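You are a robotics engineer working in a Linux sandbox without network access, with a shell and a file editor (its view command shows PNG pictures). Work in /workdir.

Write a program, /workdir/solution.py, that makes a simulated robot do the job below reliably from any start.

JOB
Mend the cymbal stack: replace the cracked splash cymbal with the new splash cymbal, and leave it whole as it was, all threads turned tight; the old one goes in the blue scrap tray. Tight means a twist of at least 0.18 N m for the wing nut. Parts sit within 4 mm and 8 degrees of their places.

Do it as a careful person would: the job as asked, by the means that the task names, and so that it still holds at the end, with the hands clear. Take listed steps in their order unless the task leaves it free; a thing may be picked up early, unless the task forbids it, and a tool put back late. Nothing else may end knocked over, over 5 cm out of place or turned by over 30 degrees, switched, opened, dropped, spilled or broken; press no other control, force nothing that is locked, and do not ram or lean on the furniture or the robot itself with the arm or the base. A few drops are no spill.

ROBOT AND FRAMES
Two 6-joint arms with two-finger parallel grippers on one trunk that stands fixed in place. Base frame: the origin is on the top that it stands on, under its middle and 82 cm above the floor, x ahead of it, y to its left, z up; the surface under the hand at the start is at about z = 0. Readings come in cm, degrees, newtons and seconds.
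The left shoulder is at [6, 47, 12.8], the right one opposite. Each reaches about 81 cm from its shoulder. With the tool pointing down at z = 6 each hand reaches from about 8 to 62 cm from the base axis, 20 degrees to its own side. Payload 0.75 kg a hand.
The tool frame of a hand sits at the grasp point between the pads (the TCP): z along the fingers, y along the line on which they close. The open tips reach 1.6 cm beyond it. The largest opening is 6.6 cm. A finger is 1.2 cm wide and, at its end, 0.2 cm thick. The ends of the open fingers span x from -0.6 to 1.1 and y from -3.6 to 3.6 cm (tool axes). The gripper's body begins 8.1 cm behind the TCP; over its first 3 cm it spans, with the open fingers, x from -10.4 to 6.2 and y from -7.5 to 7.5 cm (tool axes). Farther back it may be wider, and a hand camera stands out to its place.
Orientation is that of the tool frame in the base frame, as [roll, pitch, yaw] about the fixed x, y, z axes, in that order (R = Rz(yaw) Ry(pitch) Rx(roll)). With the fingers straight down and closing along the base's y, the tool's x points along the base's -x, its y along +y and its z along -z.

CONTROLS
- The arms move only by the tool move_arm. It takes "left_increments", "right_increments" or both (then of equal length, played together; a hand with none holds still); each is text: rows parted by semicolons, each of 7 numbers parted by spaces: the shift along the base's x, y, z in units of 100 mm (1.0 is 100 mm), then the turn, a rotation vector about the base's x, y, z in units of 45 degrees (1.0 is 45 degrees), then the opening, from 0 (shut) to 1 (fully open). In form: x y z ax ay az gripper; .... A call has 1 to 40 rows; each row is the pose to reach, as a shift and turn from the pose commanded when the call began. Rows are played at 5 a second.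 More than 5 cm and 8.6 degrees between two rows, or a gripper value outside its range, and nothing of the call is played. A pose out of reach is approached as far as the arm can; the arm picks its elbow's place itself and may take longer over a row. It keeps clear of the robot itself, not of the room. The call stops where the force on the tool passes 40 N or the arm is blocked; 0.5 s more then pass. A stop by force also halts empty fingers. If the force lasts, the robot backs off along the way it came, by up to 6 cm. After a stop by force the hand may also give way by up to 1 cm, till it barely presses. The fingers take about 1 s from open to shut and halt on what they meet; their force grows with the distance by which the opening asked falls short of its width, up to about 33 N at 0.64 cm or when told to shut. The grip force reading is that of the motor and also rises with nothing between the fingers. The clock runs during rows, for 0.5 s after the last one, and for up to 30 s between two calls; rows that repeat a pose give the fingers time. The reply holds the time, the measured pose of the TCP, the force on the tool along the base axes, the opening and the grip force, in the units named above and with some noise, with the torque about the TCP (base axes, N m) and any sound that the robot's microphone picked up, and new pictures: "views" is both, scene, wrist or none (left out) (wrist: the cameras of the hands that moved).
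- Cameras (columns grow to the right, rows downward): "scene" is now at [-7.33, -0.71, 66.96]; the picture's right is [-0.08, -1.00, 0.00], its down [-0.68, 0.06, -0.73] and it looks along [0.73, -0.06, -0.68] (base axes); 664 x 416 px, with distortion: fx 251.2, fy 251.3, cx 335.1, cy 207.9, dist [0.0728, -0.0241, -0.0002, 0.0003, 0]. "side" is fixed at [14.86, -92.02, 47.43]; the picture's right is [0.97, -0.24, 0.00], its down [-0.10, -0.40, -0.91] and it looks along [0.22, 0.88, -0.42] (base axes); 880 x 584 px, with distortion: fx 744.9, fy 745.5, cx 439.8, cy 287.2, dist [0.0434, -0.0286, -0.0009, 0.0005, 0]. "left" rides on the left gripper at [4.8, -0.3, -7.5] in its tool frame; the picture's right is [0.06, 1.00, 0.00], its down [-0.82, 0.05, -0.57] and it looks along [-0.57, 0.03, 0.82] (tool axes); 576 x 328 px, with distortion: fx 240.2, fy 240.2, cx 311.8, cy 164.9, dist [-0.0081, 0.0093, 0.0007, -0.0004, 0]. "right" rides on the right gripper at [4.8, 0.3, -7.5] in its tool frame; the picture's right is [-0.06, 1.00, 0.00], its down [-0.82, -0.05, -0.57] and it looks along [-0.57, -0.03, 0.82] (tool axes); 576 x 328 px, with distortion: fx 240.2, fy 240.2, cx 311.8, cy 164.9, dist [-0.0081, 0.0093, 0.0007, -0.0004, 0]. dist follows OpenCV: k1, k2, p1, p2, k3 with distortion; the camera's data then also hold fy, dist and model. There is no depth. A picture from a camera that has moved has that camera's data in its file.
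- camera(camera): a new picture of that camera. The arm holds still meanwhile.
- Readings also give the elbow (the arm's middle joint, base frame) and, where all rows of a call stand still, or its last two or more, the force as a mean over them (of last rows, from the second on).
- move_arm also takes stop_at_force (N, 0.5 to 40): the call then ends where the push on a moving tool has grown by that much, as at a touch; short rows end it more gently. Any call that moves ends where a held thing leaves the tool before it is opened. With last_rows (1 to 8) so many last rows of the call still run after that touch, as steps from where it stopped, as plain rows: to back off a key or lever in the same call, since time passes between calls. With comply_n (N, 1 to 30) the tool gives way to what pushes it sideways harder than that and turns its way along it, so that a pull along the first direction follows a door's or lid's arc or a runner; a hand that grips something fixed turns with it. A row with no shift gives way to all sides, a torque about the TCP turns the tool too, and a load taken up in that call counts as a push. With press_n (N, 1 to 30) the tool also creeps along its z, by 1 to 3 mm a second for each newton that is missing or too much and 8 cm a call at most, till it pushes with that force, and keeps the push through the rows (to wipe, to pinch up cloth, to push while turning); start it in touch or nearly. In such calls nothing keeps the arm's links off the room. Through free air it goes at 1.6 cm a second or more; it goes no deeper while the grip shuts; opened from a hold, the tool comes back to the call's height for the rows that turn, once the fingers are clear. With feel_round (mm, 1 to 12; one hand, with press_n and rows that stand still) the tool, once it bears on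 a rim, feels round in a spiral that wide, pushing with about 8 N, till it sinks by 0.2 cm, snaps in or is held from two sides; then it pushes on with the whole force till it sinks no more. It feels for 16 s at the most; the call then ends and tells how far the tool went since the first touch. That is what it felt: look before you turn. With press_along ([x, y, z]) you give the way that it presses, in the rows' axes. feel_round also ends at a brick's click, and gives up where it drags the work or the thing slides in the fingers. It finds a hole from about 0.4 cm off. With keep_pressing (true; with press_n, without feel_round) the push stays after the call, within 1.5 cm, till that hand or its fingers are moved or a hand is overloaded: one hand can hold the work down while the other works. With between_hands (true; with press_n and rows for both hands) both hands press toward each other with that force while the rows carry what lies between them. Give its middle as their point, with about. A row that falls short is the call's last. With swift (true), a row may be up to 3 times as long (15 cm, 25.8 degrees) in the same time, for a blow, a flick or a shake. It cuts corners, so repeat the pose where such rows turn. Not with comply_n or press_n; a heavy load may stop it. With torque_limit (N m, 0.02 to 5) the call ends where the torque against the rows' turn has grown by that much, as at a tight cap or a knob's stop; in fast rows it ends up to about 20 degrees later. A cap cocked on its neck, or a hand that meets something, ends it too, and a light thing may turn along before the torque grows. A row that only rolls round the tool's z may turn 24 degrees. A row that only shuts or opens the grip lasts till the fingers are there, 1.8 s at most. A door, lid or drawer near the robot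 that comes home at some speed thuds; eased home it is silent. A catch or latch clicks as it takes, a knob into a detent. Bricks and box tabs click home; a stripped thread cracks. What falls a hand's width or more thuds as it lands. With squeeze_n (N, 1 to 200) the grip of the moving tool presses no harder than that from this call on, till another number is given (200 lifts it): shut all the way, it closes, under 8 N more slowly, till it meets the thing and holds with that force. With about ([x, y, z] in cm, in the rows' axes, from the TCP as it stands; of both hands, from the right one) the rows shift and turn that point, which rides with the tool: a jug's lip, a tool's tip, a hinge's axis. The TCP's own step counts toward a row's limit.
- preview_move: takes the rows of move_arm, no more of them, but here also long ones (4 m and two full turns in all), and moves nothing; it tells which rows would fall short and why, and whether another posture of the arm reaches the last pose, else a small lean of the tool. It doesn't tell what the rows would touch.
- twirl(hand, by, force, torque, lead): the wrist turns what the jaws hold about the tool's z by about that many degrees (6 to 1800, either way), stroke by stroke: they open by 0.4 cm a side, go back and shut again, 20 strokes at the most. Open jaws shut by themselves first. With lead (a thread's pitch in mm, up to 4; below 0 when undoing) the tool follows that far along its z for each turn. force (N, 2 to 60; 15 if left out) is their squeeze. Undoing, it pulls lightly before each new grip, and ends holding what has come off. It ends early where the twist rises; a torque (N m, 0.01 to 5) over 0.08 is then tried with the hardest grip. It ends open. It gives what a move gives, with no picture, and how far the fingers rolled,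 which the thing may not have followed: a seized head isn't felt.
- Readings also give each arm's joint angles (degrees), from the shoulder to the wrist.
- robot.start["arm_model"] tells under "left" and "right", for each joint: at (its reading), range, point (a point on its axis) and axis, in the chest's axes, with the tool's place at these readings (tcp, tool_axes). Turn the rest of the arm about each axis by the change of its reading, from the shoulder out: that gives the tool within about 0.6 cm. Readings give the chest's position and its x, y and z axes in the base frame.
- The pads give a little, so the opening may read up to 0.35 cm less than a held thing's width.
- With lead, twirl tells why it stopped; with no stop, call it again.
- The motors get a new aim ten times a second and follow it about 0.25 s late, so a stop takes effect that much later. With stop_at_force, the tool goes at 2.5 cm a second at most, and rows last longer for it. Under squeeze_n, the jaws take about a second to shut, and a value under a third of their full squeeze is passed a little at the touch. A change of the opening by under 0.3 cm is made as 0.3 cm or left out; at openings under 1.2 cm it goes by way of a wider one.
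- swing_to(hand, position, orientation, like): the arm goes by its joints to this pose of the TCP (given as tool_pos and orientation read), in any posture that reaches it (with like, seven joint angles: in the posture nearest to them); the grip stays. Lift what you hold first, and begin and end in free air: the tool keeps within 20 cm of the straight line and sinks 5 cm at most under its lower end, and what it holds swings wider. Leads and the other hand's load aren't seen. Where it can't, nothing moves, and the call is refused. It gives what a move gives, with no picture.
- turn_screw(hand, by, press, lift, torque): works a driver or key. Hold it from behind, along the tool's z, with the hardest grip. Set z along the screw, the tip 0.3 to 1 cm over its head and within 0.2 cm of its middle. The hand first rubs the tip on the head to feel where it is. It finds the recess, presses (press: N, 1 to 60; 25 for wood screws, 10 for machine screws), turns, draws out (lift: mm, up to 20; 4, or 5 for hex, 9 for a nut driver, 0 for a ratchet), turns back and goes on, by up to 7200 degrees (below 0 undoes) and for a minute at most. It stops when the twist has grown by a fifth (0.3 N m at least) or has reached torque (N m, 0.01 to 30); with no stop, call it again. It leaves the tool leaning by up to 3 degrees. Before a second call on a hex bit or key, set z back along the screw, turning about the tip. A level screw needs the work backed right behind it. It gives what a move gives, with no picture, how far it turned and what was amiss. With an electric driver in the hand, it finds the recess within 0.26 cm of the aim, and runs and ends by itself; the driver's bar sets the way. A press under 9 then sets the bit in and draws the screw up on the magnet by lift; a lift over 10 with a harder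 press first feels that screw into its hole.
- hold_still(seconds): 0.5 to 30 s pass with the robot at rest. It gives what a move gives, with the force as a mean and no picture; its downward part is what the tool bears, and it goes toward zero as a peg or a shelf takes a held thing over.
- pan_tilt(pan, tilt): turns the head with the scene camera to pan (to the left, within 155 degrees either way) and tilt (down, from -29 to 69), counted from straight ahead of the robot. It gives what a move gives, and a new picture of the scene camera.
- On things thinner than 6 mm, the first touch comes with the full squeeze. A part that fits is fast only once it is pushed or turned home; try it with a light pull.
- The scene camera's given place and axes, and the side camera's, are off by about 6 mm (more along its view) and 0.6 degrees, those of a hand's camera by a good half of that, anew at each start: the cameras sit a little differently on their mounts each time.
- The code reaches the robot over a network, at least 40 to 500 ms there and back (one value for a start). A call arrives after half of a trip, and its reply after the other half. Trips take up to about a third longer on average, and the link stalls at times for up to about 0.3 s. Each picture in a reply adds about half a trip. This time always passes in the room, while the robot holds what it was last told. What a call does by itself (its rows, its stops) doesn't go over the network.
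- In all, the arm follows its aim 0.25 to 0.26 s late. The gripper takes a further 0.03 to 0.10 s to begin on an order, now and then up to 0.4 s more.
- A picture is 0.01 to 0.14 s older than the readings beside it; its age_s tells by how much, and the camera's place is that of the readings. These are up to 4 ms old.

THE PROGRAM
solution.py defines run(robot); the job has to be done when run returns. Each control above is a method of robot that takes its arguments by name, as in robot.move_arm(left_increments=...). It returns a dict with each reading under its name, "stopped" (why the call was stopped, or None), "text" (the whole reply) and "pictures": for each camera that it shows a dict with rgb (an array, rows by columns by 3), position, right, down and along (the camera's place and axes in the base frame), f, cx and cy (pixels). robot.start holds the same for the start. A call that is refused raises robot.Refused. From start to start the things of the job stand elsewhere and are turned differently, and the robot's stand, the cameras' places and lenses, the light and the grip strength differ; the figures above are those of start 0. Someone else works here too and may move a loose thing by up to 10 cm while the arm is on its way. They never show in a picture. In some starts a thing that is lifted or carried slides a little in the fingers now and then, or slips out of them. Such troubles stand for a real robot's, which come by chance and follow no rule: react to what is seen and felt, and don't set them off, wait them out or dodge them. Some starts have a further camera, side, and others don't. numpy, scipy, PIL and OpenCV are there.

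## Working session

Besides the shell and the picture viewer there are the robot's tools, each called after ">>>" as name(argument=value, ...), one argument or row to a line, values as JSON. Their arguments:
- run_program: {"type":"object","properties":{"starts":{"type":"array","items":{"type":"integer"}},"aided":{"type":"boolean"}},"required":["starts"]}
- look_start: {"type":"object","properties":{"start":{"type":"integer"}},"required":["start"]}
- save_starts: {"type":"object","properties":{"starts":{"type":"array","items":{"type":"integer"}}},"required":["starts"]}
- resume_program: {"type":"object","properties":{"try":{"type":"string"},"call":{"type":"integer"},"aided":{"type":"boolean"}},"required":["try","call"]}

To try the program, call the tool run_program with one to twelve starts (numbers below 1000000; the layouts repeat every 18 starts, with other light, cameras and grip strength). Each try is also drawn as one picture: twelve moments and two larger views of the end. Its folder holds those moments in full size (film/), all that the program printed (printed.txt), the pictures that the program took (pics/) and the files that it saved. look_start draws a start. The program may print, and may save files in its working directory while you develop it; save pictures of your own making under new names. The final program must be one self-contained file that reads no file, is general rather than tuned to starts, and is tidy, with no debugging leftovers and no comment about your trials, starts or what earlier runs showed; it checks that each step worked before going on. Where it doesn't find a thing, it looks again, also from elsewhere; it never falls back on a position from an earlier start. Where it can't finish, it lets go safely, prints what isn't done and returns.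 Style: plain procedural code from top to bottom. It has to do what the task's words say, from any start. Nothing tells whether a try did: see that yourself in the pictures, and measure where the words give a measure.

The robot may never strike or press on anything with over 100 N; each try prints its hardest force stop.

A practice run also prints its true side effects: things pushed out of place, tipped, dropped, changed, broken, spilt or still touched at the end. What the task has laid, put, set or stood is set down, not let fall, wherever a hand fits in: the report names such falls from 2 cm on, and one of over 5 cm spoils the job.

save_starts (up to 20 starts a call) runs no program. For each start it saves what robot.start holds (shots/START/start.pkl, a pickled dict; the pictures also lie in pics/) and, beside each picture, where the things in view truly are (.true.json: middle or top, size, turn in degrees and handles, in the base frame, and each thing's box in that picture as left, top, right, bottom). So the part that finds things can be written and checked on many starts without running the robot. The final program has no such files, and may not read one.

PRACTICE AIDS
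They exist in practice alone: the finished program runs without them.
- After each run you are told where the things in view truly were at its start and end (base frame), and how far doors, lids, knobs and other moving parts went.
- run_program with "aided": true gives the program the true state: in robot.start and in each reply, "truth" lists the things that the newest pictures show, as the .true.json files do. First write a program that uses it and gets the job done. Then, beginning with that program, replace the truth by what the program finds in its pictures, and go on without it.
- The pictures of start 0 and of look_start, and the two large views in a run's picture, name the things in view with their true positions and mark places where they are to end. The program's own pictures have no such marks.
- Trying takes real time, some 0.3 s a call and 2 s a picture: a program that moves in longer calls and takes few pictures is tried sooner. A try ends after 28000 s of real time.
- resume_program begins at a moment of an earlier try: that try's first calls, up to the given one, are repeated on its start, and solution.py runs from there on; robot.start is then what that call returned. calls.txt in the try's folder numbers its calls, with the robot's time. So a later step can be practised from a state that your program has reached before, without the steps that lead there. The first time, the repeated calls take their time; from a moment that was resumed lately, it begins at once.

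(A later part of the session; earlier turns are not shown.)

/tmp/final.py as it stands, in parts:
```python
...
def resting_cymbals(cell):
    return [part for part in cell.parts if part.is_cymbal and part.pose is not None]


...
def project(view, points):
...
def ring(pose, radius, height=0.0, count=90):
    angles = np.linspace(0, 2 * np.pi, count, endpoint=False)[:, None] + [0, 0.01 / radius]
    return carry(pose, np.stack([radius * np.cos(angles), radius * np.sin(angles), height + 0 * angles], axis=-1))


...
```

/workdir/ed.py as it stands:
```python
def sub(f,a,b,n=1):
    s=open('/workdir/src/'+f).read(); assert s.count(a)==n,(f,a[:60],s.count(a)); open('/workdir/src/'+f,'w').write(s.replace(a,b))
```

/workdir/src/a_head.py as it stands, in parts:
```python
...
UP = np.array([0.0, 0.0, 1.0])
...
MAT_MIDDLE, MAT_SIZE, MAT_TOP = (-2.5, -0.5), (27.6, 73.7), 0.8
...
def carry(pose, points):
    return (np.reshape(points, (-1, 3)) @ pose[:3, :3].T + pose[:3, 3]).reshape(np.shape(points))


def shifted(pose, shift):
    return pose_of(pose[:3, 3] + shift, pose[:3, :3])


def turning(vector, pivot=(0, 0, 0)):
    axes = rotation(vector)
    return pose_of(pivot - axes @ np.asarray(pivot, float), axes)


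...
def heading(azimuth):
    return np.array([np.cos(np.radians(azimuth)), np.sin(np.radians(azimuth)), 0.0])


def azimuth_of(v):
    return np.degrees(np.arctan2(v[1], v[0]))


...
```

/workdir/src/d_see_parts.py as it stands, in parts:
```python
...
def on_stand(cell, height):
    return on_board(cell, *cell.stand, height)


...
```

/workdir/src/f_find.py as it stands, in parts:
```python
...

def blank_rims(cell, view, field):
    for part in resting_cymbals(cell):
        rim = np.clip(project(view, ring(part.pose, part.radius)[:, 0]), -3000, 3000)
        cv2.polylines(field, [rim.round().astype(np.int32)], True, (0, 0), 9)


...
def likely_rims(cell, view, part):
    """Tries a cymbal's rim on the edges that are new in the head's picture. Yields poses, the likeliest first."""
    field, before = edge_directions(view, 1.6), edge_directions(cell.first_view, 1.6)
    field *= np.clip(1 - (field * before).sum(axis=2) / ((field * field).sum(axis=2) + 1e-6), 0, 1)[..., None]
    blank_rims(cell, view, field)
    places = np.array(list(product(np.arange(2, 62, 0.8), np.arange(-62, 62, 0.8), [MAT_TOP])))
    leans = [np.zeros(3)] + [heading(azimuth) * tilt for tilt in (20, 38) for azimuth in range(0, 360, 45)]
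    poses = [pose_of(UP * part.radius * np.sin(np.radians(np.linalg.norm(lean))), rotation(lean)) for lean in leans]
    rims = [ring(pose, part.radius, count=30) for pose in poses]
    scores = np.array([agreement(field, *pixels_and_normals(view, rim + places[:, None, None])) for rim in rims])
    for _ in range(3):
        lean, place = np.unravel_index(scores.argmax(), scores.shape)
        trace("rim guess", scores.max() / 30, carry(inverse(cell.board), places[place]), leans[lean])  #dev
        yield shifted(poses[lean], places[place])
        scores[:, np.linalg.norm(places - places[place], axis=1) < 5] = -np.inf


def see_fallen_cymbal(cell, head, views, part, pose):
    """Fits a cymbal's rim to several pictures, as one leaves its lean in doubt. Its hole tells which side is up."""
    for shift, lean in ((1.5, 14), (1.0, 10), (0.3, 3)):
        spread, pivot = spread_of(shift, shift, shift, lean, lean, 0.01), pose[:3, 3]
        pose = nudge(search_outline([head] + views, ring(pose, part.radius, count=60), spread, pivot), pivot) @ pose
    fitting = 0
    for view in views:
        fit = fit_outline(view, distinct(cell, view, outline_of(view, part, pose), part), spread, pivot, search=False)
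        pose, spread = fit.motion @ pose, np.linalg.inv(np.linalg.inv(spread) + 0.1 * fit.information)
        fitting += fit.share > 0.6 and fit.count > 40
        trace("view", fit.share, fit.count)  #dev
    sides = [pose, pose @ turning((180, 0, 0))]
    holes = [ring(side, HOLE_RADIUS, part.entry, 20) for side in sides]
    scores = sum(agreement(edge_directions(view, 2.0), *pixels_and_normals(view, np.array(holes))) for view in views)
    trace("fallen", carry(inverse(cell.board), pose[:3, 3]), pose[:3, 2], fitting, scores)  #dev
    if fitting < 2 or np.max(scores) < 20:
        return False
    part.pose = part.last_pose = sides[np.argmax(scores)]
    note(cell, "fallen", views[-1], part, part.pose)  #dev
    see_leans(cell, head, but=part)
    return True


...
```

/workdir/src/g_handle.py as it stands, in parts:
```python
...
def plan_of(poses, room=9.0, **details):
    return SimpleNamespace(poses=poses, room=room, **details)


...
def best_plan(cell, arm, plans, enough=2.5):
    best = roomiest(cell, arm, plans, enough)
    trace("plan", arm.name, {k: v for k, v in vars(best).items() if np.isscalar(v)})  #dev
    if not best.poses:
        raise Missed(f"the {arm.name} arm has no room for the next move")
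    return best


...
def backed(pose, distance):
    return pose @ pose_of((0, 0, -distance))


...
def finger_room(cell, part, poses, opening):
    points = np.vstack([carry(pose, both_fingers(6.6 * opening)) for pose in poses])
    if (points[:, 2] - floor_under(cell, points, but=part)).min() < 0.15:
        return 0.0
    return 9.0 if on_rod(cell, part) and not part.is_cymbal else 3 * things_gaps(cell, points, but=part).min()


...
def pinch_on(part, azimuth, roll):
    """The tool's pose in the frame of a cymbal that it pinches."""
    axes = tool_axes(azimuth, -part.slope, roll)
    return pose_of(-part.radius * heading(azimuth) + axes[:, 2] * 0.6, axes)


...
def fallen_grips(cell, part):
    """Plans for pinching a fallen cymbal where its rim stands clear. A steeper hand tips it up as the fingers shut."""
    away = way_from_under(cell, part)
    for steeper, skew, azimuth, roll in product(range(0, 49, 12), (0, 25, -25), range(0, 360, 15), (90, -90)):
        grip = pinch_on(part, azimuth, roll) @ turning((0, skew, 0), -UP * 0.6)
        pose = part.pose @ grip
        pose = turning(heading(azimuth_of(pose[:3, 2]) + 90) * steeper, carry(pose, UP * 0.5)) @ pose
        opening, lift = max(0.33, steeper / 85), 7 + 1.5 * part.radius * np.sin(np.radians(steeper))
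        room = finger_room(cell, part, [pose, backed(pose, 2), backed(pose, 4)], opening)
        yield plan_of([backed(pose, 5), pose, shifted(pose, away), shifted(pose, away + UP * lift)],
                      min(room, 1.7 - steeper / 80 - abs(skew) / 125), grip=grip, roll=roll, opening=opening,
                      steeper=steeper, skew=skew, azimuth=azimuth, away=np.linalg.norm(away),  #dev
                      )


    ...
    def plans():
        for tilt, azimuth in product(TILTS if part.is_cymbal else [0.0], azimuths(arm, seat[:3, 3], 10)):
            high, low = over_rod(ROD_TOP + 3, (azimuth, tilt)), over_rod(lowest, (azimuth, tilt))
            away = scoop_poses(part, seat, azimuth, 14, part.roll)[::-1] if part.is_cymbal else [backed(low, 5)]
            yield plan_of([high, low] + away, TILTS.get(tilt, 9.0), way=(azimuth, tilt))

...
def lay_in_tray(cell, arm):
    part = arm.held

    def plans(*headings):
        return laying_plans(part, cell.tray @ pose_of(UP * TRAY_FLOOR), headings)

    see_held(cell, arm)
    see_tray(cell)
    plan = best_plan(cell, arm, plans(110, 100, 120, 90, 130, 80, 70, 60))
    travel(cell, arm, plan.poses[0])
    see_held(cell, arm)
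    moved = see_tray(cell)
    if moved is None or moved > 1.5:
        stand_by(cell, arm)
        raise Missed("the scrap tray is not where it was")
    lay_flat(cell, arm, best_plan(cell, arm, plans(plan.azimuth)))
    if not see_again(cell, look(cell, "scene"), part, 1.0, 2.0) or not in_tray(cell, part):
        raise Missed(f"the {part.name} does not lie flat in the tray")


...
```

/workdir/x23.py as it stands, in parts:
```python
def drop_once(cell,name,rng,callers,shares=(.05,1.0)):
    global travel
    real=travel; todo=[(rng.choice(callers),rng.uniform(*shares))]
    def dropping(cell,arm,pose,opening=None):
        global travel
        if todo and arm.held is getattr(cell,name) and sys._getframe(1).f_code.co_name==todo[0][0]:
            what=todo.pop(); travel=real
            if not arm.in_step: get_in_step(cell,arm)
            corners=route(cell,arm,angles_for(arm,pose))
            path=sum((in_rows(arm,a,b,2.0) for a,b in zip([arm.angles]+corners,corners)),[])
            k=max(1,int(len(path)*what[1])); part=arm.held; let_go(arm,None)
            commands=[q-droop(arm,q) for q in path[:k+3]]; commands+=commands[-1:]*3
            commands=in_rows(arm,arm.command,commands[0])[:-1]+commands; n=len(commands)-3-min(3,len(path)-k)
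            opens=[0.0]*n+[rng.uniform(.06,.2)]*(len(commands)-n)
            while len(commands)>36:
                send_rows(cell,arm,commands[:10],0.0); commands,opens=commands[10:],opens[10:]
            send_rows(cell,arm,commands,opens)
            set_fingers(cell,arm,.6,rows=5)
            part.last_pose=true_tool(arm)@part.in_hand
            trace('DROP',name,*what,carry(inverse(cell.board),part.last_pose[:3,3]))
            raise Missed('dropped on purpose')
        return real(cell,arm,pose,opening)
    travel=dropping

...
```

```bash
cd /workdir && cp -r src old/src_1630 && python - <<'E'
from ed import sub
sub('g_handle.py','''    for steeper, skew, azimuth, roll in product(range(0, 49, 12), (0, 25, -25), range(0, 360, 15), (90, -90)):
        grip = pinch_on(part, azimuth, roll) @ turning((0, skew, 0), -UP * 0.6)
        pose = part.pose @ grip
        pose = turning(heading(azimuth_of(pose[:3, 2]) + 90) * steeper, carry(pose, UP * 0.5)) @ pose
        opening, lift = max(0.33, steeper / 85), 7 + 1.5 * part.radius * np.sin(np.radians(steeper))
        room = finger_room(cell, part, [pose, backed(pose, 2), backed(pose, 4)], opening)
        yield plan_of([backed(pose, 5), pose, shifted(pose, away), shifted(pose, away + UP * lift)],
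                      min(room, 1.7 - steeper / 80 - abs(skew) / 125), grip=grip, roll=roll, opening=opening,
                      steeper=steeper, skew=skew, azimuth=azimuth, away=np.linalg.norm(away),  #dev
                      )
''','''    for back, steeper, skew in product((0, 0.7), range(0, 49, 12), (0, 25, -25)):
        opening, lift = max(0.33, steeper / 85), 7 + 1.5 * part.radius * np.sin(np.radians(steeper))
        merit = 1.7 - steeper / 80 - abs(skew) / 125 - back / 2
        for azimuth, roll in product(range(0, 360, 15), (90, -90)):
            grip = pinch_on(part, azimuth, roll) @ turning((0, skew, 0), -UP * 0.6)
            pose = part.pose @ grip
            pose = backed(turning(heading(azimuth_of(pose[:3, 2]) + 90) * steeper, carry(pose, UP * 0.5)) @ pose, back)
            room = min(merit, finger_room(cell, part, [pose, backed(pose, 2), backed(pose, 4)], opening))
            plan = plan_of([backed(pose, 5), pose, shifted(pose, away), shifted(pose, away + UP * lift)], room,
                           grip=backed(grip, back), roll=roll, opening=opening)
            vars(plan).update(back=back, steeper=steeper, skew=skew, azimuth=azimuth)  #dev
            yield plan
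''')
sub('f_find.py','''def blank_rims(cell, view, field):
    for part in resting_cymbals(cell):
        rim = np.clip(project(view, ring(part.pose, part.radius)[:, 0]), -3000, 3000)
        cv2.polylines(field, [rim.round().astype(np.int32)], True, (0, 0), 9)
''','''def blank_rims(cell, view, field):
    for part in resting_cymbals(cell):
        rim = np.clip(project(view, ring(part.pose, part.radius)[:, 0]), -3000, 3000)
        cv2.polylines(field, [rim.round().astype(np.int32)], True, (0, 0), 9)
''')
sub('f_find.py','''    places = np.array(list(product(np.arange(2, 62, 0.8), np.arange(-62, 62, 0.8), [MAT_TOP])))
''','''    places = np.array(list(product(np.arange(2, 62, 0.8), np.arange(-62, 62, 0.8), [MAT_TOP])))
    places = places[np.linalg.norm(places - on_stand(cell, MAT_TOP)[:3, 3], axis=1) > 2.5]
''')
sub('f_find.py','''    if fitting < 2 or np.max(scores) < 20:
''','''    if fitting < 2 or np.max(scores) < 20 or np.linalg.norm(pose[:3, 3] - on_stand(cell, MAT_TOP)[:3, 3]) < 3:
''')
E
./mk >/dev/null; python fq_.py | cut -c1-330; grep -n "def is_stray" -A12 src/*.py; grep -n "def on_rod" -B1 -A8 src/*.py; grep -n "def in_tray" -A8 src/*.py
```

```text
1 [15.75 21.27  1.81] [-0.  0. -1.] [0. 0. 1.]
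 finger room ok Counter({(24, 0): 34, (24, 25): 32, (24, -25): 27, (12, 0): 24, (12, 25): 15})
  left [(24, 0, 0, -90, [3.8, 0.9, 1.9, 7.8]), (24, 0, 15, 90, [1.6, 0.9, 1.0, 8.1]), (24, 0, 15, -90, [3.9, 0.9, 1.9, 9.6]), (24, 0, 0, 90, [3.8, 0.9, 1.9, 10.5])]
  right [(24, 25, 285, -90, [2.5, 0.5, 1.5, 6.1]), (12, 0, 0, 90, [0.0, 0.0, 0.0, 0.0]), (12, 0, 15, 90, [0.0, 0.0, 0.0, 0.0]), (12, 0, 0, -90, [0.0, 0.0, 0.0, 0.0])]
4 [ 34.18 -43.89   1.85] [ 0. -0. -1.] [0. 0. 1.]
 finger room ok Counter({(24, 0): 34, (24, -25): 33, (24, 25): 32, (12, 25): 31, (12, 0): 30, (36, 0): 19, (12, -25): 4})
  left [(12, 0, 0, 90, [0.0, 0.0, 0.0, 0.0]), (12, 0, 0, -90, [0.0, 0.0, 0.0, 0.0]), (12, 0, 150, 90, [0.0, 0.0, 0.0, 0.0]), (12, 0, 150, -90, [0.0, 0.0, 0.0, 0.0])]
  right [(36, 0, 300, -90, [5.9, 3.4, 4.4, 12.5]), (36, 0, 255, -90, [7.1, 3.4, 4.4, 8.7]), (36, 0, 270, -90, [7.1, 3.4, 4.4, 11.9]), (36, 0, 270, 90, [7.1, 3.4, 4.4, 12.0])]
14 [33.13 -2.68  4.67] [-0.05 -0.54  0.84] [-0.75 -1.3   2.5 ]
 finger room ok Counter({(48, 0): 5, (36, 25): 4, (36, 0): 3, (24, 0): 2, (36, -25): 2, (48, -25): 2, (48, 25): 1})
  left [(24, 0, 165, -90, [0.0, 0.0, 0.0, 0.0]), (36, 0, 165, 90, [0.0, 0.0, 0.0, 0.0]), (36, 25, 150, 90, [0.0, 0.0, 0.0, 0.0]), (36, 25, 165, -90, [0.0, 0.0, 0.0, 0.0])]
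  right [(24, 0, 165, -90, [0.0, 0.0, 0.0, 0.0]), (36, 0, 165, 90, [0.0, 0.0, 0.0, 0.0]), (36, 25, 150, 90, [0.0, 0.0, 0.0, 0.0]), (36, 25, 165, -90, [0.0, 0.0, 0.0, 0.0])]
without nut
 finger room ok Counter({(48, 0): 11, (36, 25): 8, (36, 0): 5, (36, -25): 5, (48, -25): 4, (24, 0): 3, (24, -25): 2, (48, 25): 2})
  left [(48, -25, 15, 90, 0.7, [3.0, 2.5, 4.6, 9.5]), (48, 0, 0, -90, 0.8, [1.9, 2.2, 4.0, 7.7]), (48, 0, 0, -90, 0.8, [1.4, 2.2, 4.4, 7.2]), (36, 25, 15, -90, 0.7, [0.9, 0.6, 2.9, 6.1])]
  right [(48, -25, 15, 90, 0.7, [3.0, 2.5, 4.6, 9.5]), (48, 0, 0, -90, 0.8, [1.7, 2.2, 4.0, 7.4]), (48, 0, 0, -90, 0.8, [1.2, 2.2, 4.4, 6.8]), (36, 25, 15, -90, 0.7, [0.4, 0.6, 2.9, 5.8])]
[-0.02 -0.23  0.97] [0.23 0.46 6.39]
src/d_see_parts.py:114:def is_stray(cell, part):
src/d_see_parts.py-115-    """Tells whether a cymbal has fallen, or the nut or the felt has come to rest on a cymbal or in the tray."""
src/d_see_parts.py-116-    if part.pose is None or on_rod(cell, part):
src/d_see_parts.py-117-        return False
src/d_see_parts.py-118-    if not part.is_cymbal:
src/d_see_parts.py-119-        return floor_under(cell, middle_of(part, part.pose)) > MAT_TOP
src/d_see_parts.py-120-    if part is cell.new:
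src/d_see_parts.py-121-        return np.linalg.norm(carry(inverse(cell.board) @ part.pose, UP * part.entry)[:2] - NEW_PEG) > 1.2
src/d_see_parts.py-122-    return part is cell.bell or not in_tray(cell, part)
src/d_see_parts.py-123-
src/d_see_parts.py-124-
src/d_see_parts.py-82-
src/d_see_parts.py:83:def on_rod(cell, part):
src/d_see_parts.py-84-    return part.pose is not None and round_rod(cell, part)
src/d_see_parts.py-85-
src/d_see_parts.py-86-
src/d_see_parts.py-87-def stack_of(cell):
src/d_see_parts.py-88-    return sorted((part for part in cell.parts if on_rod(cell, part)), key=lambda part: part.seat)
src/d_see_parts.py-89-
src/d_see_parts.py-90-
src/d_see_parts.py-91-def move_stand(cell, shift):
src/d_see_parts.py:107:def in_tray(cell, part):
src/d_see_parts.py-108-    if part.pose is None:
src/d_see_parts.py-109-        return False
src/d_see_parts.py-110-    pose = inverse(cell.tray) @ part.pose
src/d_see_parts.py-111-    return np.abs(pose[:2, 3]).max() < 5 and pose[2, 3] < TRAY_FLOOR + 0.7 and angle_between(pose[:3, 2], UP) < 5
src/d_see_parts.py-112-
src/d_see_parts.py-113-
src/d_see_parts.py-114-def is_stray(cell, part):
src/d_see_parts.py-115-    """Tells whether a cymbal has fallen, or the nut or the felt has come to rest on a cymbal or in the tray."""
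```

```bash
cd /workdir && ./mx x23.py >/dev/null
```

```text
(no output)
```

>>> resume_program(
  try="081_start1",
  call=245,
  aided=true,
)

```text
start 1: the program crashed; ended at 589 s after 0 calls; force stops 0; side effects: none; picture: runs/082_start1/film.png
truly, at the start (base frame, cm): new splash cymbal middle [39.3, 36.0, 5.4], turned -90.0 degrees; bell cymbal middle [38.3, 10.0, 10.0], turned -90.0 degrees; wing nut middle [38.3, 10.0, 12.4], turned -90.0 degrees; cracked splash cymbal middle [38.3, 10.0, 7.2], turned -90.0 degrees; scrap top [35.8, -15.0, 1.2], turned -90.0 degrees; cymbal stand middle [38.3, 10.0, 6.9], turned -90.0 degrees; blue scrap tray middle [35.8, -15.0, 2.2], turned -90.0 degrees; cymbal board middle [35.8, 9.5, 3.8], turned -90.0 degrees; cymbal leaflet middle [62.7, 6.3, 13.3], turned -89.0 degrees
truly, at the end (base frame, cm): thin felt middle [38.3, 9.9, 7.6], turned -90.0 degrees; new splash cymbal middle [39.3, 36.0, 5.4], turned -90.0 degrees; thick felt middle [25.3, 11.2, 2.0], turned -138.0 degrees; bell cymbal middle [15.7, 21.1, 1.0], turned 100.0 degrees; wing nut middle [25.3, 3.1, 2.2], turned 84.0 degrees; cracked splash cymbal middle [34.3, -14.6, 2.4], turned -109.0 degrees; scrap top [35.7, -15.0, 1.2], turned -90.0 degrees; cymbal board middle [35.8, 9.5, 3.8], turned -90.0 degrees; cymbal stand middle [38.3, 10.0, 6.9], turned -90.0 degrees; blue scrap tray middle [35.7, -15.0, 2.2], turned -90.0 degrees
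Traceback (most recent call last):
  File "solution.py", line 2292, in run
    rng=np.random.default_rng(SEED+int(abs(robot.start['pictures']['scene']['f'])*1e4)%100000)
                                           ~~~~~~~~~~~~~~~~~~~~~~~^^^^^^^^^
KeyError: 'scene'
```

```bash
cd /workdir && sed -i "s/rng=np.random.default_rng(SEED+int(abs(robot.start\['pictures'\]\['scene'\]\['f'\])\*1e4)%100000)/rng=np.random.default_rng(SEED+int(abs(cell.arms['left'].errors).sum()*1e4)%100000)/" x23.py && grep -n "rng=" x23.py && ./mx x23.py >/dev/null
```

```text
29:    rng=np.random.default_rng(SEED+int(abs(cell.arms['left'].errors).sum()*1e4)%100000)
```

>>> resume_program(
  try="081_start1",
  call=245,
  aided=true,
)

```text
start 1: the program ran to its end; ended at 1250 s after 317 calls; force stops 0; side effects: none; picture: runs/083_start1/film.png
truly, at the start (base frame, cm): new splash cymbal middle [39.3, 36.0, 5.4], turned -90.0 degrees; bell cymbal middle [38.3, 10.0, 10.0], turned -90.0 degrees; wing nut middle [38.3, 10.0, 12.4], turned -90.0 degrees; cracked splash cymbal middle [38.3, 10.0, 7.2], turned -90.0 degrees; scrap top [35.8, -15.0, 1.2], turned -90.0 degrees; cymbal stand middle [38.3, 10.0, 6.9], turned -90.0 degrees; blue scrap tray middle [35.8, -15.0, 2.2], turned -90.0 degrees; cymbal board middle [35.8, 9.5, 3.8], turned -90.0 degrees; cymbal leaflet middle [62.7, 6.3, 13.3], turned -89.0 degrees
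truly, at the end (base frame, cm): thin felt middle [38.3, 10.0, 7.6], turned -91.0 degrees; new splash cymbal middle [38.2, 10.2, 7.2], turned -101.0 degrees; thick felt middle [38.2, 10.1, 9.5], turned 97.0 degrees; bell cymbal middle [38.1, 10.1, 10.0], turned -179.0 degrees; wing nut middle [38.3, 10.1, 12.3], turned 128.0 degrees; cracked splash cymbal middle [34.3, -14.6, 2.4], turned -109.0 degrees; scrap top [35.7, -15.0, 1.2], turned -90.0 degrees; blue scrap tray middle [35.7, -15.0, 2.2], turned -90.0 degrees; cymbal stand middle [38.3, 10.1, 6.9], turned -90.0 degrees; cymbal board middle [35.8, 9.5, 3.8], turned -90.0 degrees
Setback: the fingers missed the bell cymbal.
Setback: the red felt is not where it was.
Done
```

>>> resume_program(
  try="081_start3",
  call=226,
  aided=true,
)

```text
start 3: the program ran to its end; ended at 1068 s after 310 calls; force stops 0; side effects: none; picture: runs/084_start3/film.png
truly, at the start (base frame, cm): new splash cymbal middle [39.3, 21.0, 5.4], turned -90.0 degrees; bell cymbal middle [38.3, -5.0, 10.0], turned -90.0 degrees; wing nut middle [38.3, -5.0, 12.4], turned -90.0 degrees; cracked splash cymbal middle [38.3, -5.0, 7.2], turned -90.0 degrees; scrap top [35.8, -30.0, 1.2], turned -90.0 degrees; cymbal stand middle [38.3, -5.0, 6.9], turned -90.0 degrees; blue scrap tray middle [35.8, -30.0, 2.2], turned -90.0 degrees; cymbal board middle [35.8, -5.5, 3.8], turned -90.0 degrees; cymbal leaflet middle [62.1, -7.3, 13.3], turned -88.0 degrees
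truly, at the end (base frame, cm): new splash cymbal middle [38.2, -4.9, 7.2], turned -79.0 degrees; thick felt middle [38.3, -5.1, 9.5], turned -131.0 degrees; bell cymbal middle [38.1, -5.1, 10.0], turned 85.0 degrees; wing nut middle [38.2, -5.0, 12.3], turned 65.0 degrees; cracked splash cymbal middle [37.2, -29.5, 2.4], turned -73.0 degrees; scrap top [35.8, -30.0, 1.2], turned -90.0 degrees; blue scrap tray middle [35.8, -30.0, 2.2], turned -90.0 degrees; cymbal stand middle [38.2, -5.0, 6.9], turned -90.0 degrees
Done
```

```bash
cd /workdir; ./tr 083_start1 "STEP|plan|fallen|MISSED|shut|NOTE (held|again) (bell|red)" 170 | head -44
```

```text
245 t589 STEP [] lost [] held [None, None]
247 t596 plan left {'room': (0.9023940657802887), 'roll': 90, 'opening': 0.33, 'back': 0.7, 'steeper': 24, 'skew': 0, 'azimuth': 15}
251 t610 NOTE again bell true [-22.6  11.1   1. ] tilt 180 yaw 100.00 err [-0.05 -0.02 -0.16]
258 t620 shut bell 0.00 23.40
260 t623 MISSED the fingers missed the bell
263 t628 STEP [] lost ['bell'] held [None, None]
274 t655 fallen [-22.63  11.14   1.83] [0. 0. 1.] 3 [-11.36  82.08]
274 t655 NOTE fallen bell true [-22.6  11.1   1. ] tilt 180 yaw 100.00 err [-0.02  0.07 -0.11]
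274 t655 STEP [] lost [] held [None, None]
276 t664 plan left {'room': (0.9245730255112694), 'roll': 90, 'opening': 0.33, 'back': 0.7, 'steeper': 24, 'skew': 0, 'azimuth': 330}
280 t678 NOTE again bell true [-22.6  11.1   1. ] tilt 180 yaw 100.00 err [-0.   -0.05 -0.14]
283 t683 shut bell 0.68 32.90
285 t691 NOTE held bell true [-23.4  10.6  10.4] tilt 154 yaw 102.00 err [-0.08  0.02 -0.04]
285 t691 plan left {'room': (4.881335126002313)}
288 t700 STEP [] lost [] held ['bell', None]
288 t700 plan left {'room': (8.581099529129755), 'azimuth': 80}
293 t716 NOTE held bell true [ -8.5 -10.1  22.6] tilt 1 yaw -150.00 err [ 0.02 -0.07  0.08]
296 t728 shut bell 0.18 32.80
298 t732 plan right {'room': (4.381408555829509)}
299 t738 plan left {'room': (1.9882387316323076), 'azimuth': -60, 'pitch': 26, 'roll': 90}
305 t752 shut new 0.15 33.20
306 t758 STEP [] lost [] held ['new', 'bell']
306 t758 plan left {'room': (2.0419533051995327)}
319 t782 STEP ['new'] lost [] held [None, 'bell']
319 t782 plan left {'room': (2.5504397378510224), 'opening': 0.787878787878788}
323 t794 NOTE again felt true [-12.4   8.1   2. ] tilt 0 yaw -150.00 err [-2.24 -8.17 -0.17]
323 t794 MISSED the felt is not where it was
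324 t794 STEP ['new'] lost ['felt'] held [None, 'bell']
326 t798 NOTE again felt true [-12.4   8.1   2. ] tilt 0 yaw -150.00 err [12.04 -8.31  7.74]
329 t807 NOTE again felt true [-12.4   8.1   2. ] tilt 0 yaw -150.00 err [-0.    0.02 -0.16]
329 t807 STEP ['new'] lost [] held [None, 'bell']
329 t807 plan left {'room': (2.6692362889088024), 'opening': 0.787878787878788}
331 t814 NOTE again felt true [-12.4   8.1   2. ] tilt 0 yaw -150.00 err [-0.02 -0.   -0.06]
334 t820 shut felt 3.08 2.40
336 t824 NOTE held felt true [-15.1   5.7   6.3] tilt 0 yaw -150.00 err [ 0.09  0.07 -0.07]
336 t824 STEP ['new'] lost [] held ['felt', 'bell']
336 t824 plan left {'room': (4.041809805834367)}
340 t835 NOTE held felt true [-0.1  0.1 15.5] tilt 3 yaw 97.00 err [-0.05  0.05 -0.01]
344 t841 NOTE held felt true [-0.1  0.  13.1] tilt 0 yaw 97.00 err [0.01 0.04 0.01]
348 t850 NOTE again felt true [0.  0.  9.6] tilt 0 yaw 98.00 err [-0.02  0.03 -0.06]
348 t850 STEP ['new', 'felt'] lost [] held [None, 'bell']
349 t855 plan right {'room': (2.118890105787157)}
355 t873 NOTE held bell true [-0.3 -0.1 13.4] tilt 19 yaw 180.00 err [-0.06 -0.08  0.09]
359 t878 NOTE held bell true [-0.2 -0.1 11. ] tilt 21 yaw 179.00 err [ 0.05 -0.05 -0.08]
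```

```bash
cd /workdir && python - <<'E'
from ed import sub
sub('g_handle.py','''    plan = best_plan(cell, arm, plans(110, 100, 120, 90, 130, 80, 70, 60))
''','''    headings = (110, 100, 120, 90, 130, 80, 70, 60) if arm.name == "right" else range(0, -70, -10)
    plan = best_plan(cell, arm, plans(*headings))
''')
s=open('x23.py').read()
s=s.replace("todo=[(rng.choice(callers),rng.uniform(*shares))]","todo=[({'cracked':'lay_in_tray','new':'put_on_rod'}.get(name) or rng.choice(callers),rng.uniform(*shares))]")
s=s[:s.index('SEED=1')]+"SEED=2\nPLAN=[(['cracked','new'],['x'],(.05,.9))]\n"
open('x23.py','w').write(s)
E
./mx x23.py >/dev/null
```

```text
(no output)
```

>>> run_program(
  starts=[0,1,2,3,4,10,14,15],
  aided=true,
)

```text
start 0: the program ran to its end; ended at 1001 s after 471 calls; force stops 0; side effects: none; picture: runs/085_start0/film.png
truly, at the start (base frame, cm): new splash cymbal middle [39.3, 16.0, 5.4], turned -90.0 degrees; bell cymbal middle [38.3, -10.0, 10.0], turned -90.0 degrees; wing nut middle [38.3, -10.0, 12.4], turned -90.0 degrees; cracked splash cymbal middle [38.3, -10.0, 7.2], turned -90.0 degrees; scrap top [35.8, -35.0, 1.2], turned -90.0 degrees; blue scrap tray middle [35.8, -35.0, 2.2], turned -90.0 degrees; cymbal stand middle [38.3, -10.0, 6.9], turned -90.0 degrees; cymbal board middle [35.8, -10.5, 3.8], turned -90.0 degrees; cymbal leaflet middle [61.7, -15.8, 13.3], turned -88.0 degrees
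truly, at the end (base frame, cm): new splash cymbal middle [38.2, -9.9, 7.2], turned -74.0 degrees; thick felt middle [38.2, -10.0, 9.5], turned -133.0 degrees; bell cymbal middle [38.2, -10.1, 10.0], turned -141.0 degrees; wing nut middle [38.3, -10.0, 12.3], turned 59.0 degrees; cracked splash cymbal middle [37.4, -36.5, 2.4], turned -56.0 degrees; scrap top [35.8, -35.0, 1.2], turned -90.0 degrees; blue scrap tray middle [35.8, -35.0, 2.2], turned -90.0 degrees; cymbal stand middle [38.3, -10.0, 6.9], turned -90.0 degrees; cymbal board middle [35.8, -10.5, 3.8], turned -90.0 degrees
Setback: dropped on purpose.
Done

start 1: the program ran to its end; ended at 1070 s after 487 calls; force stops 0; side effects: none; picture: runs/085_start1/film.png
truly, at the start (base frame, cm): new splash cymbal middle [39.3, 36.0, 5.4], turned -90.0 degrees; bell cymbal middle [38.3, 10.0, 10.0], turned -90.0 degrees; wing nut middle [38.3, 10.0, 12.4], turned -90.0 degrees; cracked splash cymbal middle [38.3, 10.0, 7.2], turned -90.0 degrees; scrap top [35.8, -15.0, 1.2], turned -90.0 degrees; cymbal stand middle [38.3, 10.0, 6.9], turned -90.0 degrees; blue scrap tray middle [35.8, -15.0, 2.2], turned -90.0 degrees; cymbal board middle [35.8, 9.5, 3.8], turned -90.0 degrees; cymbal leaflet middle [62.7, 6.3, 13.3], turned -89.0 degrees
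truly, at the end (base frame, cm): new splash cymbal middle [38.2, 10.2, 7.2], turned -39.0 degrees; bell cymbal middle [38.2, 10.0, 10.0], turned -79.0 degrees; wing nut middle [38.3, 10.1, 12.3], turned 128.0 degrees; cracked splash cymbal middle [34.2, -14.2, 2.4], turned -104.0 degrees; scrap top [35.8, -15.0, 1.2], turned -90.0 degrees; blue scrap tray middle [35.8, -15.0, 2.2], turned -90.0 degrees; cymbal stand middle [38.3, 10.1, 6.9], turned -90.0 degrees; cymbal board middle [35.8, 9.5, 3.8], turned -90.0 degrees
Setback: dropped on purpose.
Setback: the red felt is not where it was.
Done

start 2: the program ran to its end; ended at 1044 s after 509 calls; force stops 0; side effects: none; picture: runs/085_start2/film.png
truly, at the start (base frame, cm): new splash cymbal middle [29.3, 26.0, 5.4], turned -90.0 degrees; bell cymbal middle [28.3, 0.0, 10.0], turned -90.0 degrees; wing nut middle [28.3, 0.0, 12.4], turned -90.0 degrees; cracked splash cymbal middle [28.3, 0.0, 7.2], turned -90.0 degrees; scrap top [25.8, -25.0, 1.2], turned -90.0 degrees; cymbal stand middle [28.3, 0.0, 6.9], turned -90.0 degrees; cymbal leaflet middle [52.1, -0.6, 13.3], turned -90.0 degrees; cymbal board middle [25.8, -0.5, 3.8], turned -90.0 degrees; blue scrap tray middle [25.8, -25.0, 2.2], turned -90.0 degrees
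truly, at the end (base frame, cm): new splash cymbal middle [28.3, 0.1, 7.2], turned -75.0 degrees; bell cymbal middle [28.2, 0.0, 10.0], turned -74.0 degrees; wing nut middle [28.3, 0.0, 12.3], turned 118.0 degrees; cracked splash cymbal middle [26.2, -23.6, 2.4], turned 86.0 degrees; scrap top [25.8, -25.0, 1.2], turned -90.0 degrees; blue scrap tray middle [25.8, -25.0, 2.2], turned -90.0 degrees
Setback: dropped on purpose.
Done

start 3: the program ran to its end; ended at 1026 s after 510 calls; force stops 0; side effects: none; picture: runs/085_start3/film.png
truly, at the start (base frame, cm): new splash cymbal middle [39.3, 21.0, 5.4], turned -90.0 degrees; bell cymbal middle [38.3, -5.0, 10.0], turned -90.0 degrees; wing nut middle [38.3, -5.0, 12.4], turned -90.0 degrees; cracked splash cymbal middle [38.3, -5.0, 7.2], turned -90.0 degrees; scrap top [35.8, -30.0, 1.2], turned -90.0 degrees; cymbal stand middle [38.3, -5.0, 6.9], turned -90.0 degrees; blue scrap tray middle [35.8, -30.0, 2.2], turned -90.0 degrees; cymbal board middle [35.8, -5.5, 3.8], turned -90.0 degrees; cymbal leaflet middle [62.1, -7.3, 13.3], turned -88.0 degrees
truly, at the end (base frame, cm): new splash cymbal middle [38.2, -4.9, 7.2], turned -88.0 degrees; thick felt middle [38.3, -5.0, 9.5], turned -127.0 degrees; bell cymbal middle [38.2, -5.1, 10.0], turned -87.0 degrees; wing nut middle [38.3, -5.0, 12.3], turned 53.0 degrees; cracked splash cymbal middle [37.0, -30.1, 2.4], turned 113.0 degrees; scrap top [35.8, -30.0, 1.2], turned -90.0 degrees; blue scrap tray middle [35.8, -30.0, 2.2], turned -90.0 degrees; cymbal stand middle [38.3, -5.0, 6.9], turned -90.0 degrees; cymbal board middle [35.8, -5.5, 3.8], turned -90.0 degrees
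Setback: dropped on purpose.
Done

start 4: the program ran to its end; ended at 1119 s after 549 calls; force stops 0; side effects: none; picture: runs/085_start4/film.png
truly, at the start (base frame, cm): new splash cymbal middle [29.3, 26.0, 5.4], turned -90.0 degrees; bell cymbal middle [28.3, 0.0, 10.0], turned -90.0 degrees; wing nut middle [28.3, 0.0, 12.4], turned -90.0 degrees; cracked splash cymbal middle [28.3, 0.0, 7.2], turned -90.0 degrees; scrap top [25.8, -25.0, 1.2], turned -90.0 degrees; cymbal stand middle [28.3, 0.0, 6.9], turned -90.0 degrees; cymbal leaflet middle [52.8, 3.2, 13.3], turned -92.0 degrees; cymbal board middle [25.8, -0.5, 3.8], turned -90.0 degrees; blue scrap tray middle [25.8, -25.0, 2.2], turned -90.0 degrees
truly, at the end (base frame, cm): new splash cymbal middle [28.3, 0.2, 7.2], turned -83.0 degrees; bell cymbal middle [28.2, 0.0, 10.0], turned -77.0 degrees; wing nut middle [28.3, 0.1, 12.3], turned 117.0 degrees; cracked splash cymbal middle [27.2, -26.1, 2.4], turned 102.0 degrees; scrap top [25.8, -24.9, 1.2], turned -90.0 degrees; blue scrap tray middle [25.8, -24.9, 2.2], turned -90.0 degrees
Setback: dropped on purpose.
Done

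start 10: the program ran to its end; ended at 1227 s after 523 calls; force stops 0; side effects: none; picture: runs/085_start10/film.png
truly, at the start (base frame, cm): new splash cymbal middle [34.3, 21.0, 5.4], turned -90.0 degrees; bell cymbal middle [33.3, -5.0, 10.0], turned -90.0 degrees; wing nut middle [33.3, -5.0, 12.4], turned -90.0 degrees; cracked splash cymbal middle [33.3, -5.0, 7.2], turned -90.0 degrees; scrap top [30.8, -30.0, 1.2], turned -90.0 degrees; cymbal stand middle [33.3, -5.0, 6.9], turned -90.0 degrees; blue scrap tray middle [30.8, -30.0, 2.2], turned -90.0 degrees; cymbal board middle [30.8, -5.5, 3.8], turned -90.0 degrees; cymbal leaflet middle [56.6, -2.9, 13.3], turned -91.0 degrees
truly, at the end (base frame, cm): new splash cymbal middle [33.1, -5.0, 7.2], turned -65.0 degrees; thick felt middle [33.3, -5.1, 9.5], turned -175.0 degrees; bell cymbal middle [33.2, -5.1, 10.0], turned -85.0 degrees; wing nut middle [33.2, -5.1, 12.3], turned 83.0 degrees; cracked splash cymbal middle [29.3, -29.2, 2.4], turned -103.0 degrees; scrap top [30.8, -30.0, 1.2], turned -90.0 degrees; blue scrap tray middle [30.8, -30.0, 2.2], turned -90.0 degrees; cymbal stand middle [33.2, -5.1, 6.9], turned -90.0 degrees; cymbal board middle [30.8, -5.5, 3.8], turned -90.0 degrees
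Setback: dropped on purpose.
Done

start 14: the program ran to its end; ended at 1077 s after 496 calls; force stops 0; side effects: none; picture: runs/085_start14/film.png
truly, at the start (base frame, cm): new splash cymbal middle [34.3, 31.0, 5.4], turned -90.0 degrees; bell cymbal middle [33.3, 5.0, 10.0], turned -90.0 degrees; wing nut middle [33.3, 5.0, 12.4], turned -90.0 degrees; cracked splash cymbal middle [33.3, 5.0, 7.2], turned -90.0 degrees; scrap top [30.8, -20.0, 1.2], turned -90.0 degrees; blue scrap tray middle [30.8, -20.0, 2.2], turned -90.0 degrees; cymbal stand middle [33.3, 5.0, 6.9], turned -90.0 degrees; cymbal board middle [30.8, 4.5, 3.8], turned -90.0 degrees; cymbal leaflet middle [57.3, 10.3, 13.3], turned -89.0 degrees
truly, at the end (base frame, cm): new splash cymbal middle [33.3, 5.1, 7.2], turned -77.0 degrees; bell cymbal middle [33.2, 5.0, 10.0], turned -77.0 degrees; wing nut middle [33.3, 5.0, 12.3], turned 122.0 degrees; cracked splash cymbal middle [32.3, -19.9, 2.4], turned 84.0 degrees; scrap top [30.8, -20.0, 1.2], turned -90.0 degrees; blue scrap tray middle [30.8, -20.0, 2.2], turned -90.0 degrees; cymbal stand middle [33.3, 5.0, 6.9], turned -90.0 degrees; cymbal board middle [30.8, 4.5, 3.8], turned -90.0 degrees
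Setback: dropped on purpose.
Done

start 15: the program ran to its end; ended at 1128 s after 524 calls; force stops 0; side effects: none; picture: runs/085_start15/film.png
truly, at the start (base frame, cm): new splash cymbal middle [39.3, 21.0, 5.4], turned -90.0 degrees; bell cymbal middle [38.3, -5.0, 10.0], turned -90.0 degrees; wing nut middle [38.3, -5.0, 12.4], turned -90.0 degrees; cracked splash cymbal middle [38.3, -5.0, 7.2], turned -90.0 degrees; scrap top [35.8, -30.0, 1.2], turned -90.0 degrees; cymbal stand middle [38.3, -5.0, 6.9], turned -90.0 degrees; cymbal board middle [35.8, -5.5, 3.8], turned -90.0 degrees; blue scrap tray middle [35.8, -30.0, 2.2], turned -90.0 degrees; cymbal leaflet middle [63.4, 2.6, 13.3], turned -90.0 degrees
truly, at the end (base frame, cm): new splash cymbal middle [38.3, -4.8, 7.2], turned -98.0 degrees; thick felt middle [38.4, -4.9, 9.5], turned -134.0 degrees; bell cymbal middle [38.3, -5.0, 10.0], turned -87.0 degrees; wing nut middle [38.3, -4.9, 12.3], turned 49.0 degrees; cracked splash cymbal middle [36.9, -30.8, 2.4], turned 114.0 degrees; scrap top [35.8, -30.0, 1.2], turned -90.0 degrees; blue scrap tray middle [35.8, -30.0, 2.2], turned -90.0 degrees
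Setback: dropped on purpose.
Done
```

```bash
cd /workdir; for d in runs/085_start*; do echo "== $d"; ./tr $(basename $d) "DROP|NOTE fallen|rim guess|MISSED|plan .*steeper" 150 | cut -d' ' -f3- | head -7; done; cp -r src old/src_1725
```

```text
== runs/085_start0
DROP new put_on_rod 0.48 [ 3.96 10.59 18.29]
MISSED dropped on purpose
rim guess 1.01 [ 2.04 21.37  0.8 ] [20.  0.  0.]
rim guess 0.51 [-1.15 -2.63  0.8 ] [ 0. 20.  0.]
rim guess 0.49 [-3.56 20.57  0.8 ] [26.87 26.87  0.  ]
NOTE fallen new true [ 2.3 20.6  5.8] tilt 23 yaw -95.00 err [-0.02 -0.01 -0.03]
plan left {'room': 1.7, 'roll': 90, 'opening': 0.33, 'back': 0, 'steeper': 0, 'skew': 0, 'azimuth': 270}
== runs/085_start1
DROP new put_on_rod 0.22 [ 4.69 16.22 14.99]
MISSED dropped on purpose
rim guess 0.97 [-1.2  21.52  0.8 ] [20.  0.  0.]
rim guess 0.60 [ 0.43 -2.48  0.8 ] [-14.14  14.14   0.  ]
rim guess 0.49 [-6.   19.91  0.8 ] [ -0. -38.   0.]
NOTE fallen new true [-1.5 20.7  5.7] tilt 23 yaw -75.00 err [-0.03 -0.03  0.  ]
plan left {'room': 1.55, 'roll': -90, 'opening': 0.33, 'back': 0, 'steeper': 12, 'skew': 0, 'azimuth': 240}
== runs/085_start10
DROP new put_on_rod 0.66 [ 2.1   5.26 18.2 ]
MISSED dropped on purpose
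rim guess 0.81 [ 3.66 16.39  0.8 ] [20.  0.  0.]
rim guess 0.50 [-3.55 -2.81  0.8 ] [14.14 14.14  0.  ]
rim guess 0.45 [-8.34  2.79  0.8 ] [-38.   0.   0.]
NOTE fallen new true [ 4.6 16.4  4.7] tilt 17 yaw -84.00 err [-0.02 -0.01  0.01]
plan left {'room': 1.4, 'roll': 90, 'opening': 0.33, 'back': 0, 'steeper': 24, 'skew': 0, 'azimuth': 255}
== runs/085_start14
DROP cracked lay_in_tray 0.78 [ -1.95 -22.11  11.63]
MISSED dropped on purpose
rim guess 1.05 [ -1.15 -17.86   0.8 ] [0. 0. 0.]
rim guess 0.56 [ 0.34 -2.65  0.8 ] [-14.14  14.14   0.  ]
rim guess 0.54 [ -7.58 -14.7    0.8 ] [-26.87 -26.87   0.  ]
NOTE fallen cracked true [ -2.  -17.6   4.1] tilt 10 yaw -96.00 err [-0.18  0.02 -0.01]
plan right {'room': 0.9000000000000001, 'roll': 90, 'opening': 0.5647058823529412, 'back': 0, 'steeper': 48, 'skew': 25, 'azimuth': 300}
== runs/085_start15
DROP cracked lay_in_tray 0.26 [-0.49 -8.54 19.24]
MISSED dropped on purpose
rim guess 0.56 [-1.16 -4.99  0.8 ] [ 26.87 -26.87   0.  ]
rim guess 0.37 [-9.14 -0.94  0.8 ] [38.  0.  0.]
rim guess 0.32 [ 9.23 -6.65  0.8 ] [-14.14  14.14   0.  ]
NOTE fallen cracked true [-2.7 -5.   8.6] tilt 45 yaw -30.00 err [-0.07 -0.1   0.04]
plan right {'room': 1.4, 'roll': -90, 'opening': 0.33, 'back': 0, 'steeper': 24, 'skew': 0, 'azimuth': 345}
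== runs/085_start2
DROP cracked lay_in_tray 0.70 [ -2.21 -20.39  12.44]
MISSED dropped on purpose
rim guess 1.01 [ -1.14 -18.59   0.8 ] [0. 0. 0.]
rim guess 0.55 [ -7.52 -15.35   0.8 ] [ -0. -38.   0.]
rim guess 0.53 [ 0.56 -2.6   0.8 ] [-14.14  14.14   0.  ]
NOTE fallen cracked true [ -1.7 -18.5   3.9] tilt 9 yaw -80.00 err [ 0.07 -0.01  0.07]
plan right {'room': 0.9000000000000001, 'roll': 90, 'opening': 0.5647058823529412, 'back': 0, 'steeper': 48, 'skew': 25, 'azimuth': 300}
== runs/085_start3
DROP cracked lay_in_tray 0.84 [ -2.6  -23.57  10.92]
MISSED dropped on purpose
rim guess 1.02 [ -1.83 -16.62   0.8 ] [0. 0. 0.]
rim guess 0.57 [ -6.64 -15.05   0.8 ] [ 14.14 -14.14   0.  ]
rim guess 0.54 [-10.66 -11.08   0.8 ] [ 0. 38.  0.]
NOTE fallen cracked true [ -3.  -16.4   4.2] tilt 11 yaw -88.00 err [-0.14 -0.01  0.05]
plan right {'room': 0.9000000000000001, 'roll': 90, 'opening': 0.5647058823529412, 'back': 0, 'steeper': 48, 'skew': 25, 'azimuth': 285}
== runs/085_start4
DROP cracked lay_in_tray 0.83 [ -2.93 -23.59  10.75]
MISSED dropped on purpose
rim guess 1.01 [ -1.46 -16.58   0.8 ] [0. 0. 0.]
rim guess 0.59 [ 0.17 -2.99  0.8 ] [-14.14  14.14   0.  ]
rim guess 0.52 [ -7.05 -13.37   0.8 ] [-26.87 -26.87   0.  ]
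NOTE fallen cracked true [ -2.2 -16.6   4.2] tilt 11 yaw -89.00 err [ 0.04 -0.    0.02]
plan right {'room': 0.9000000000000001, 'roll': 90, 'opening': 0.5647058823529412, 'back': 0, 'steeper': 48, 'skew': 25, 'azimuth': 300}
```

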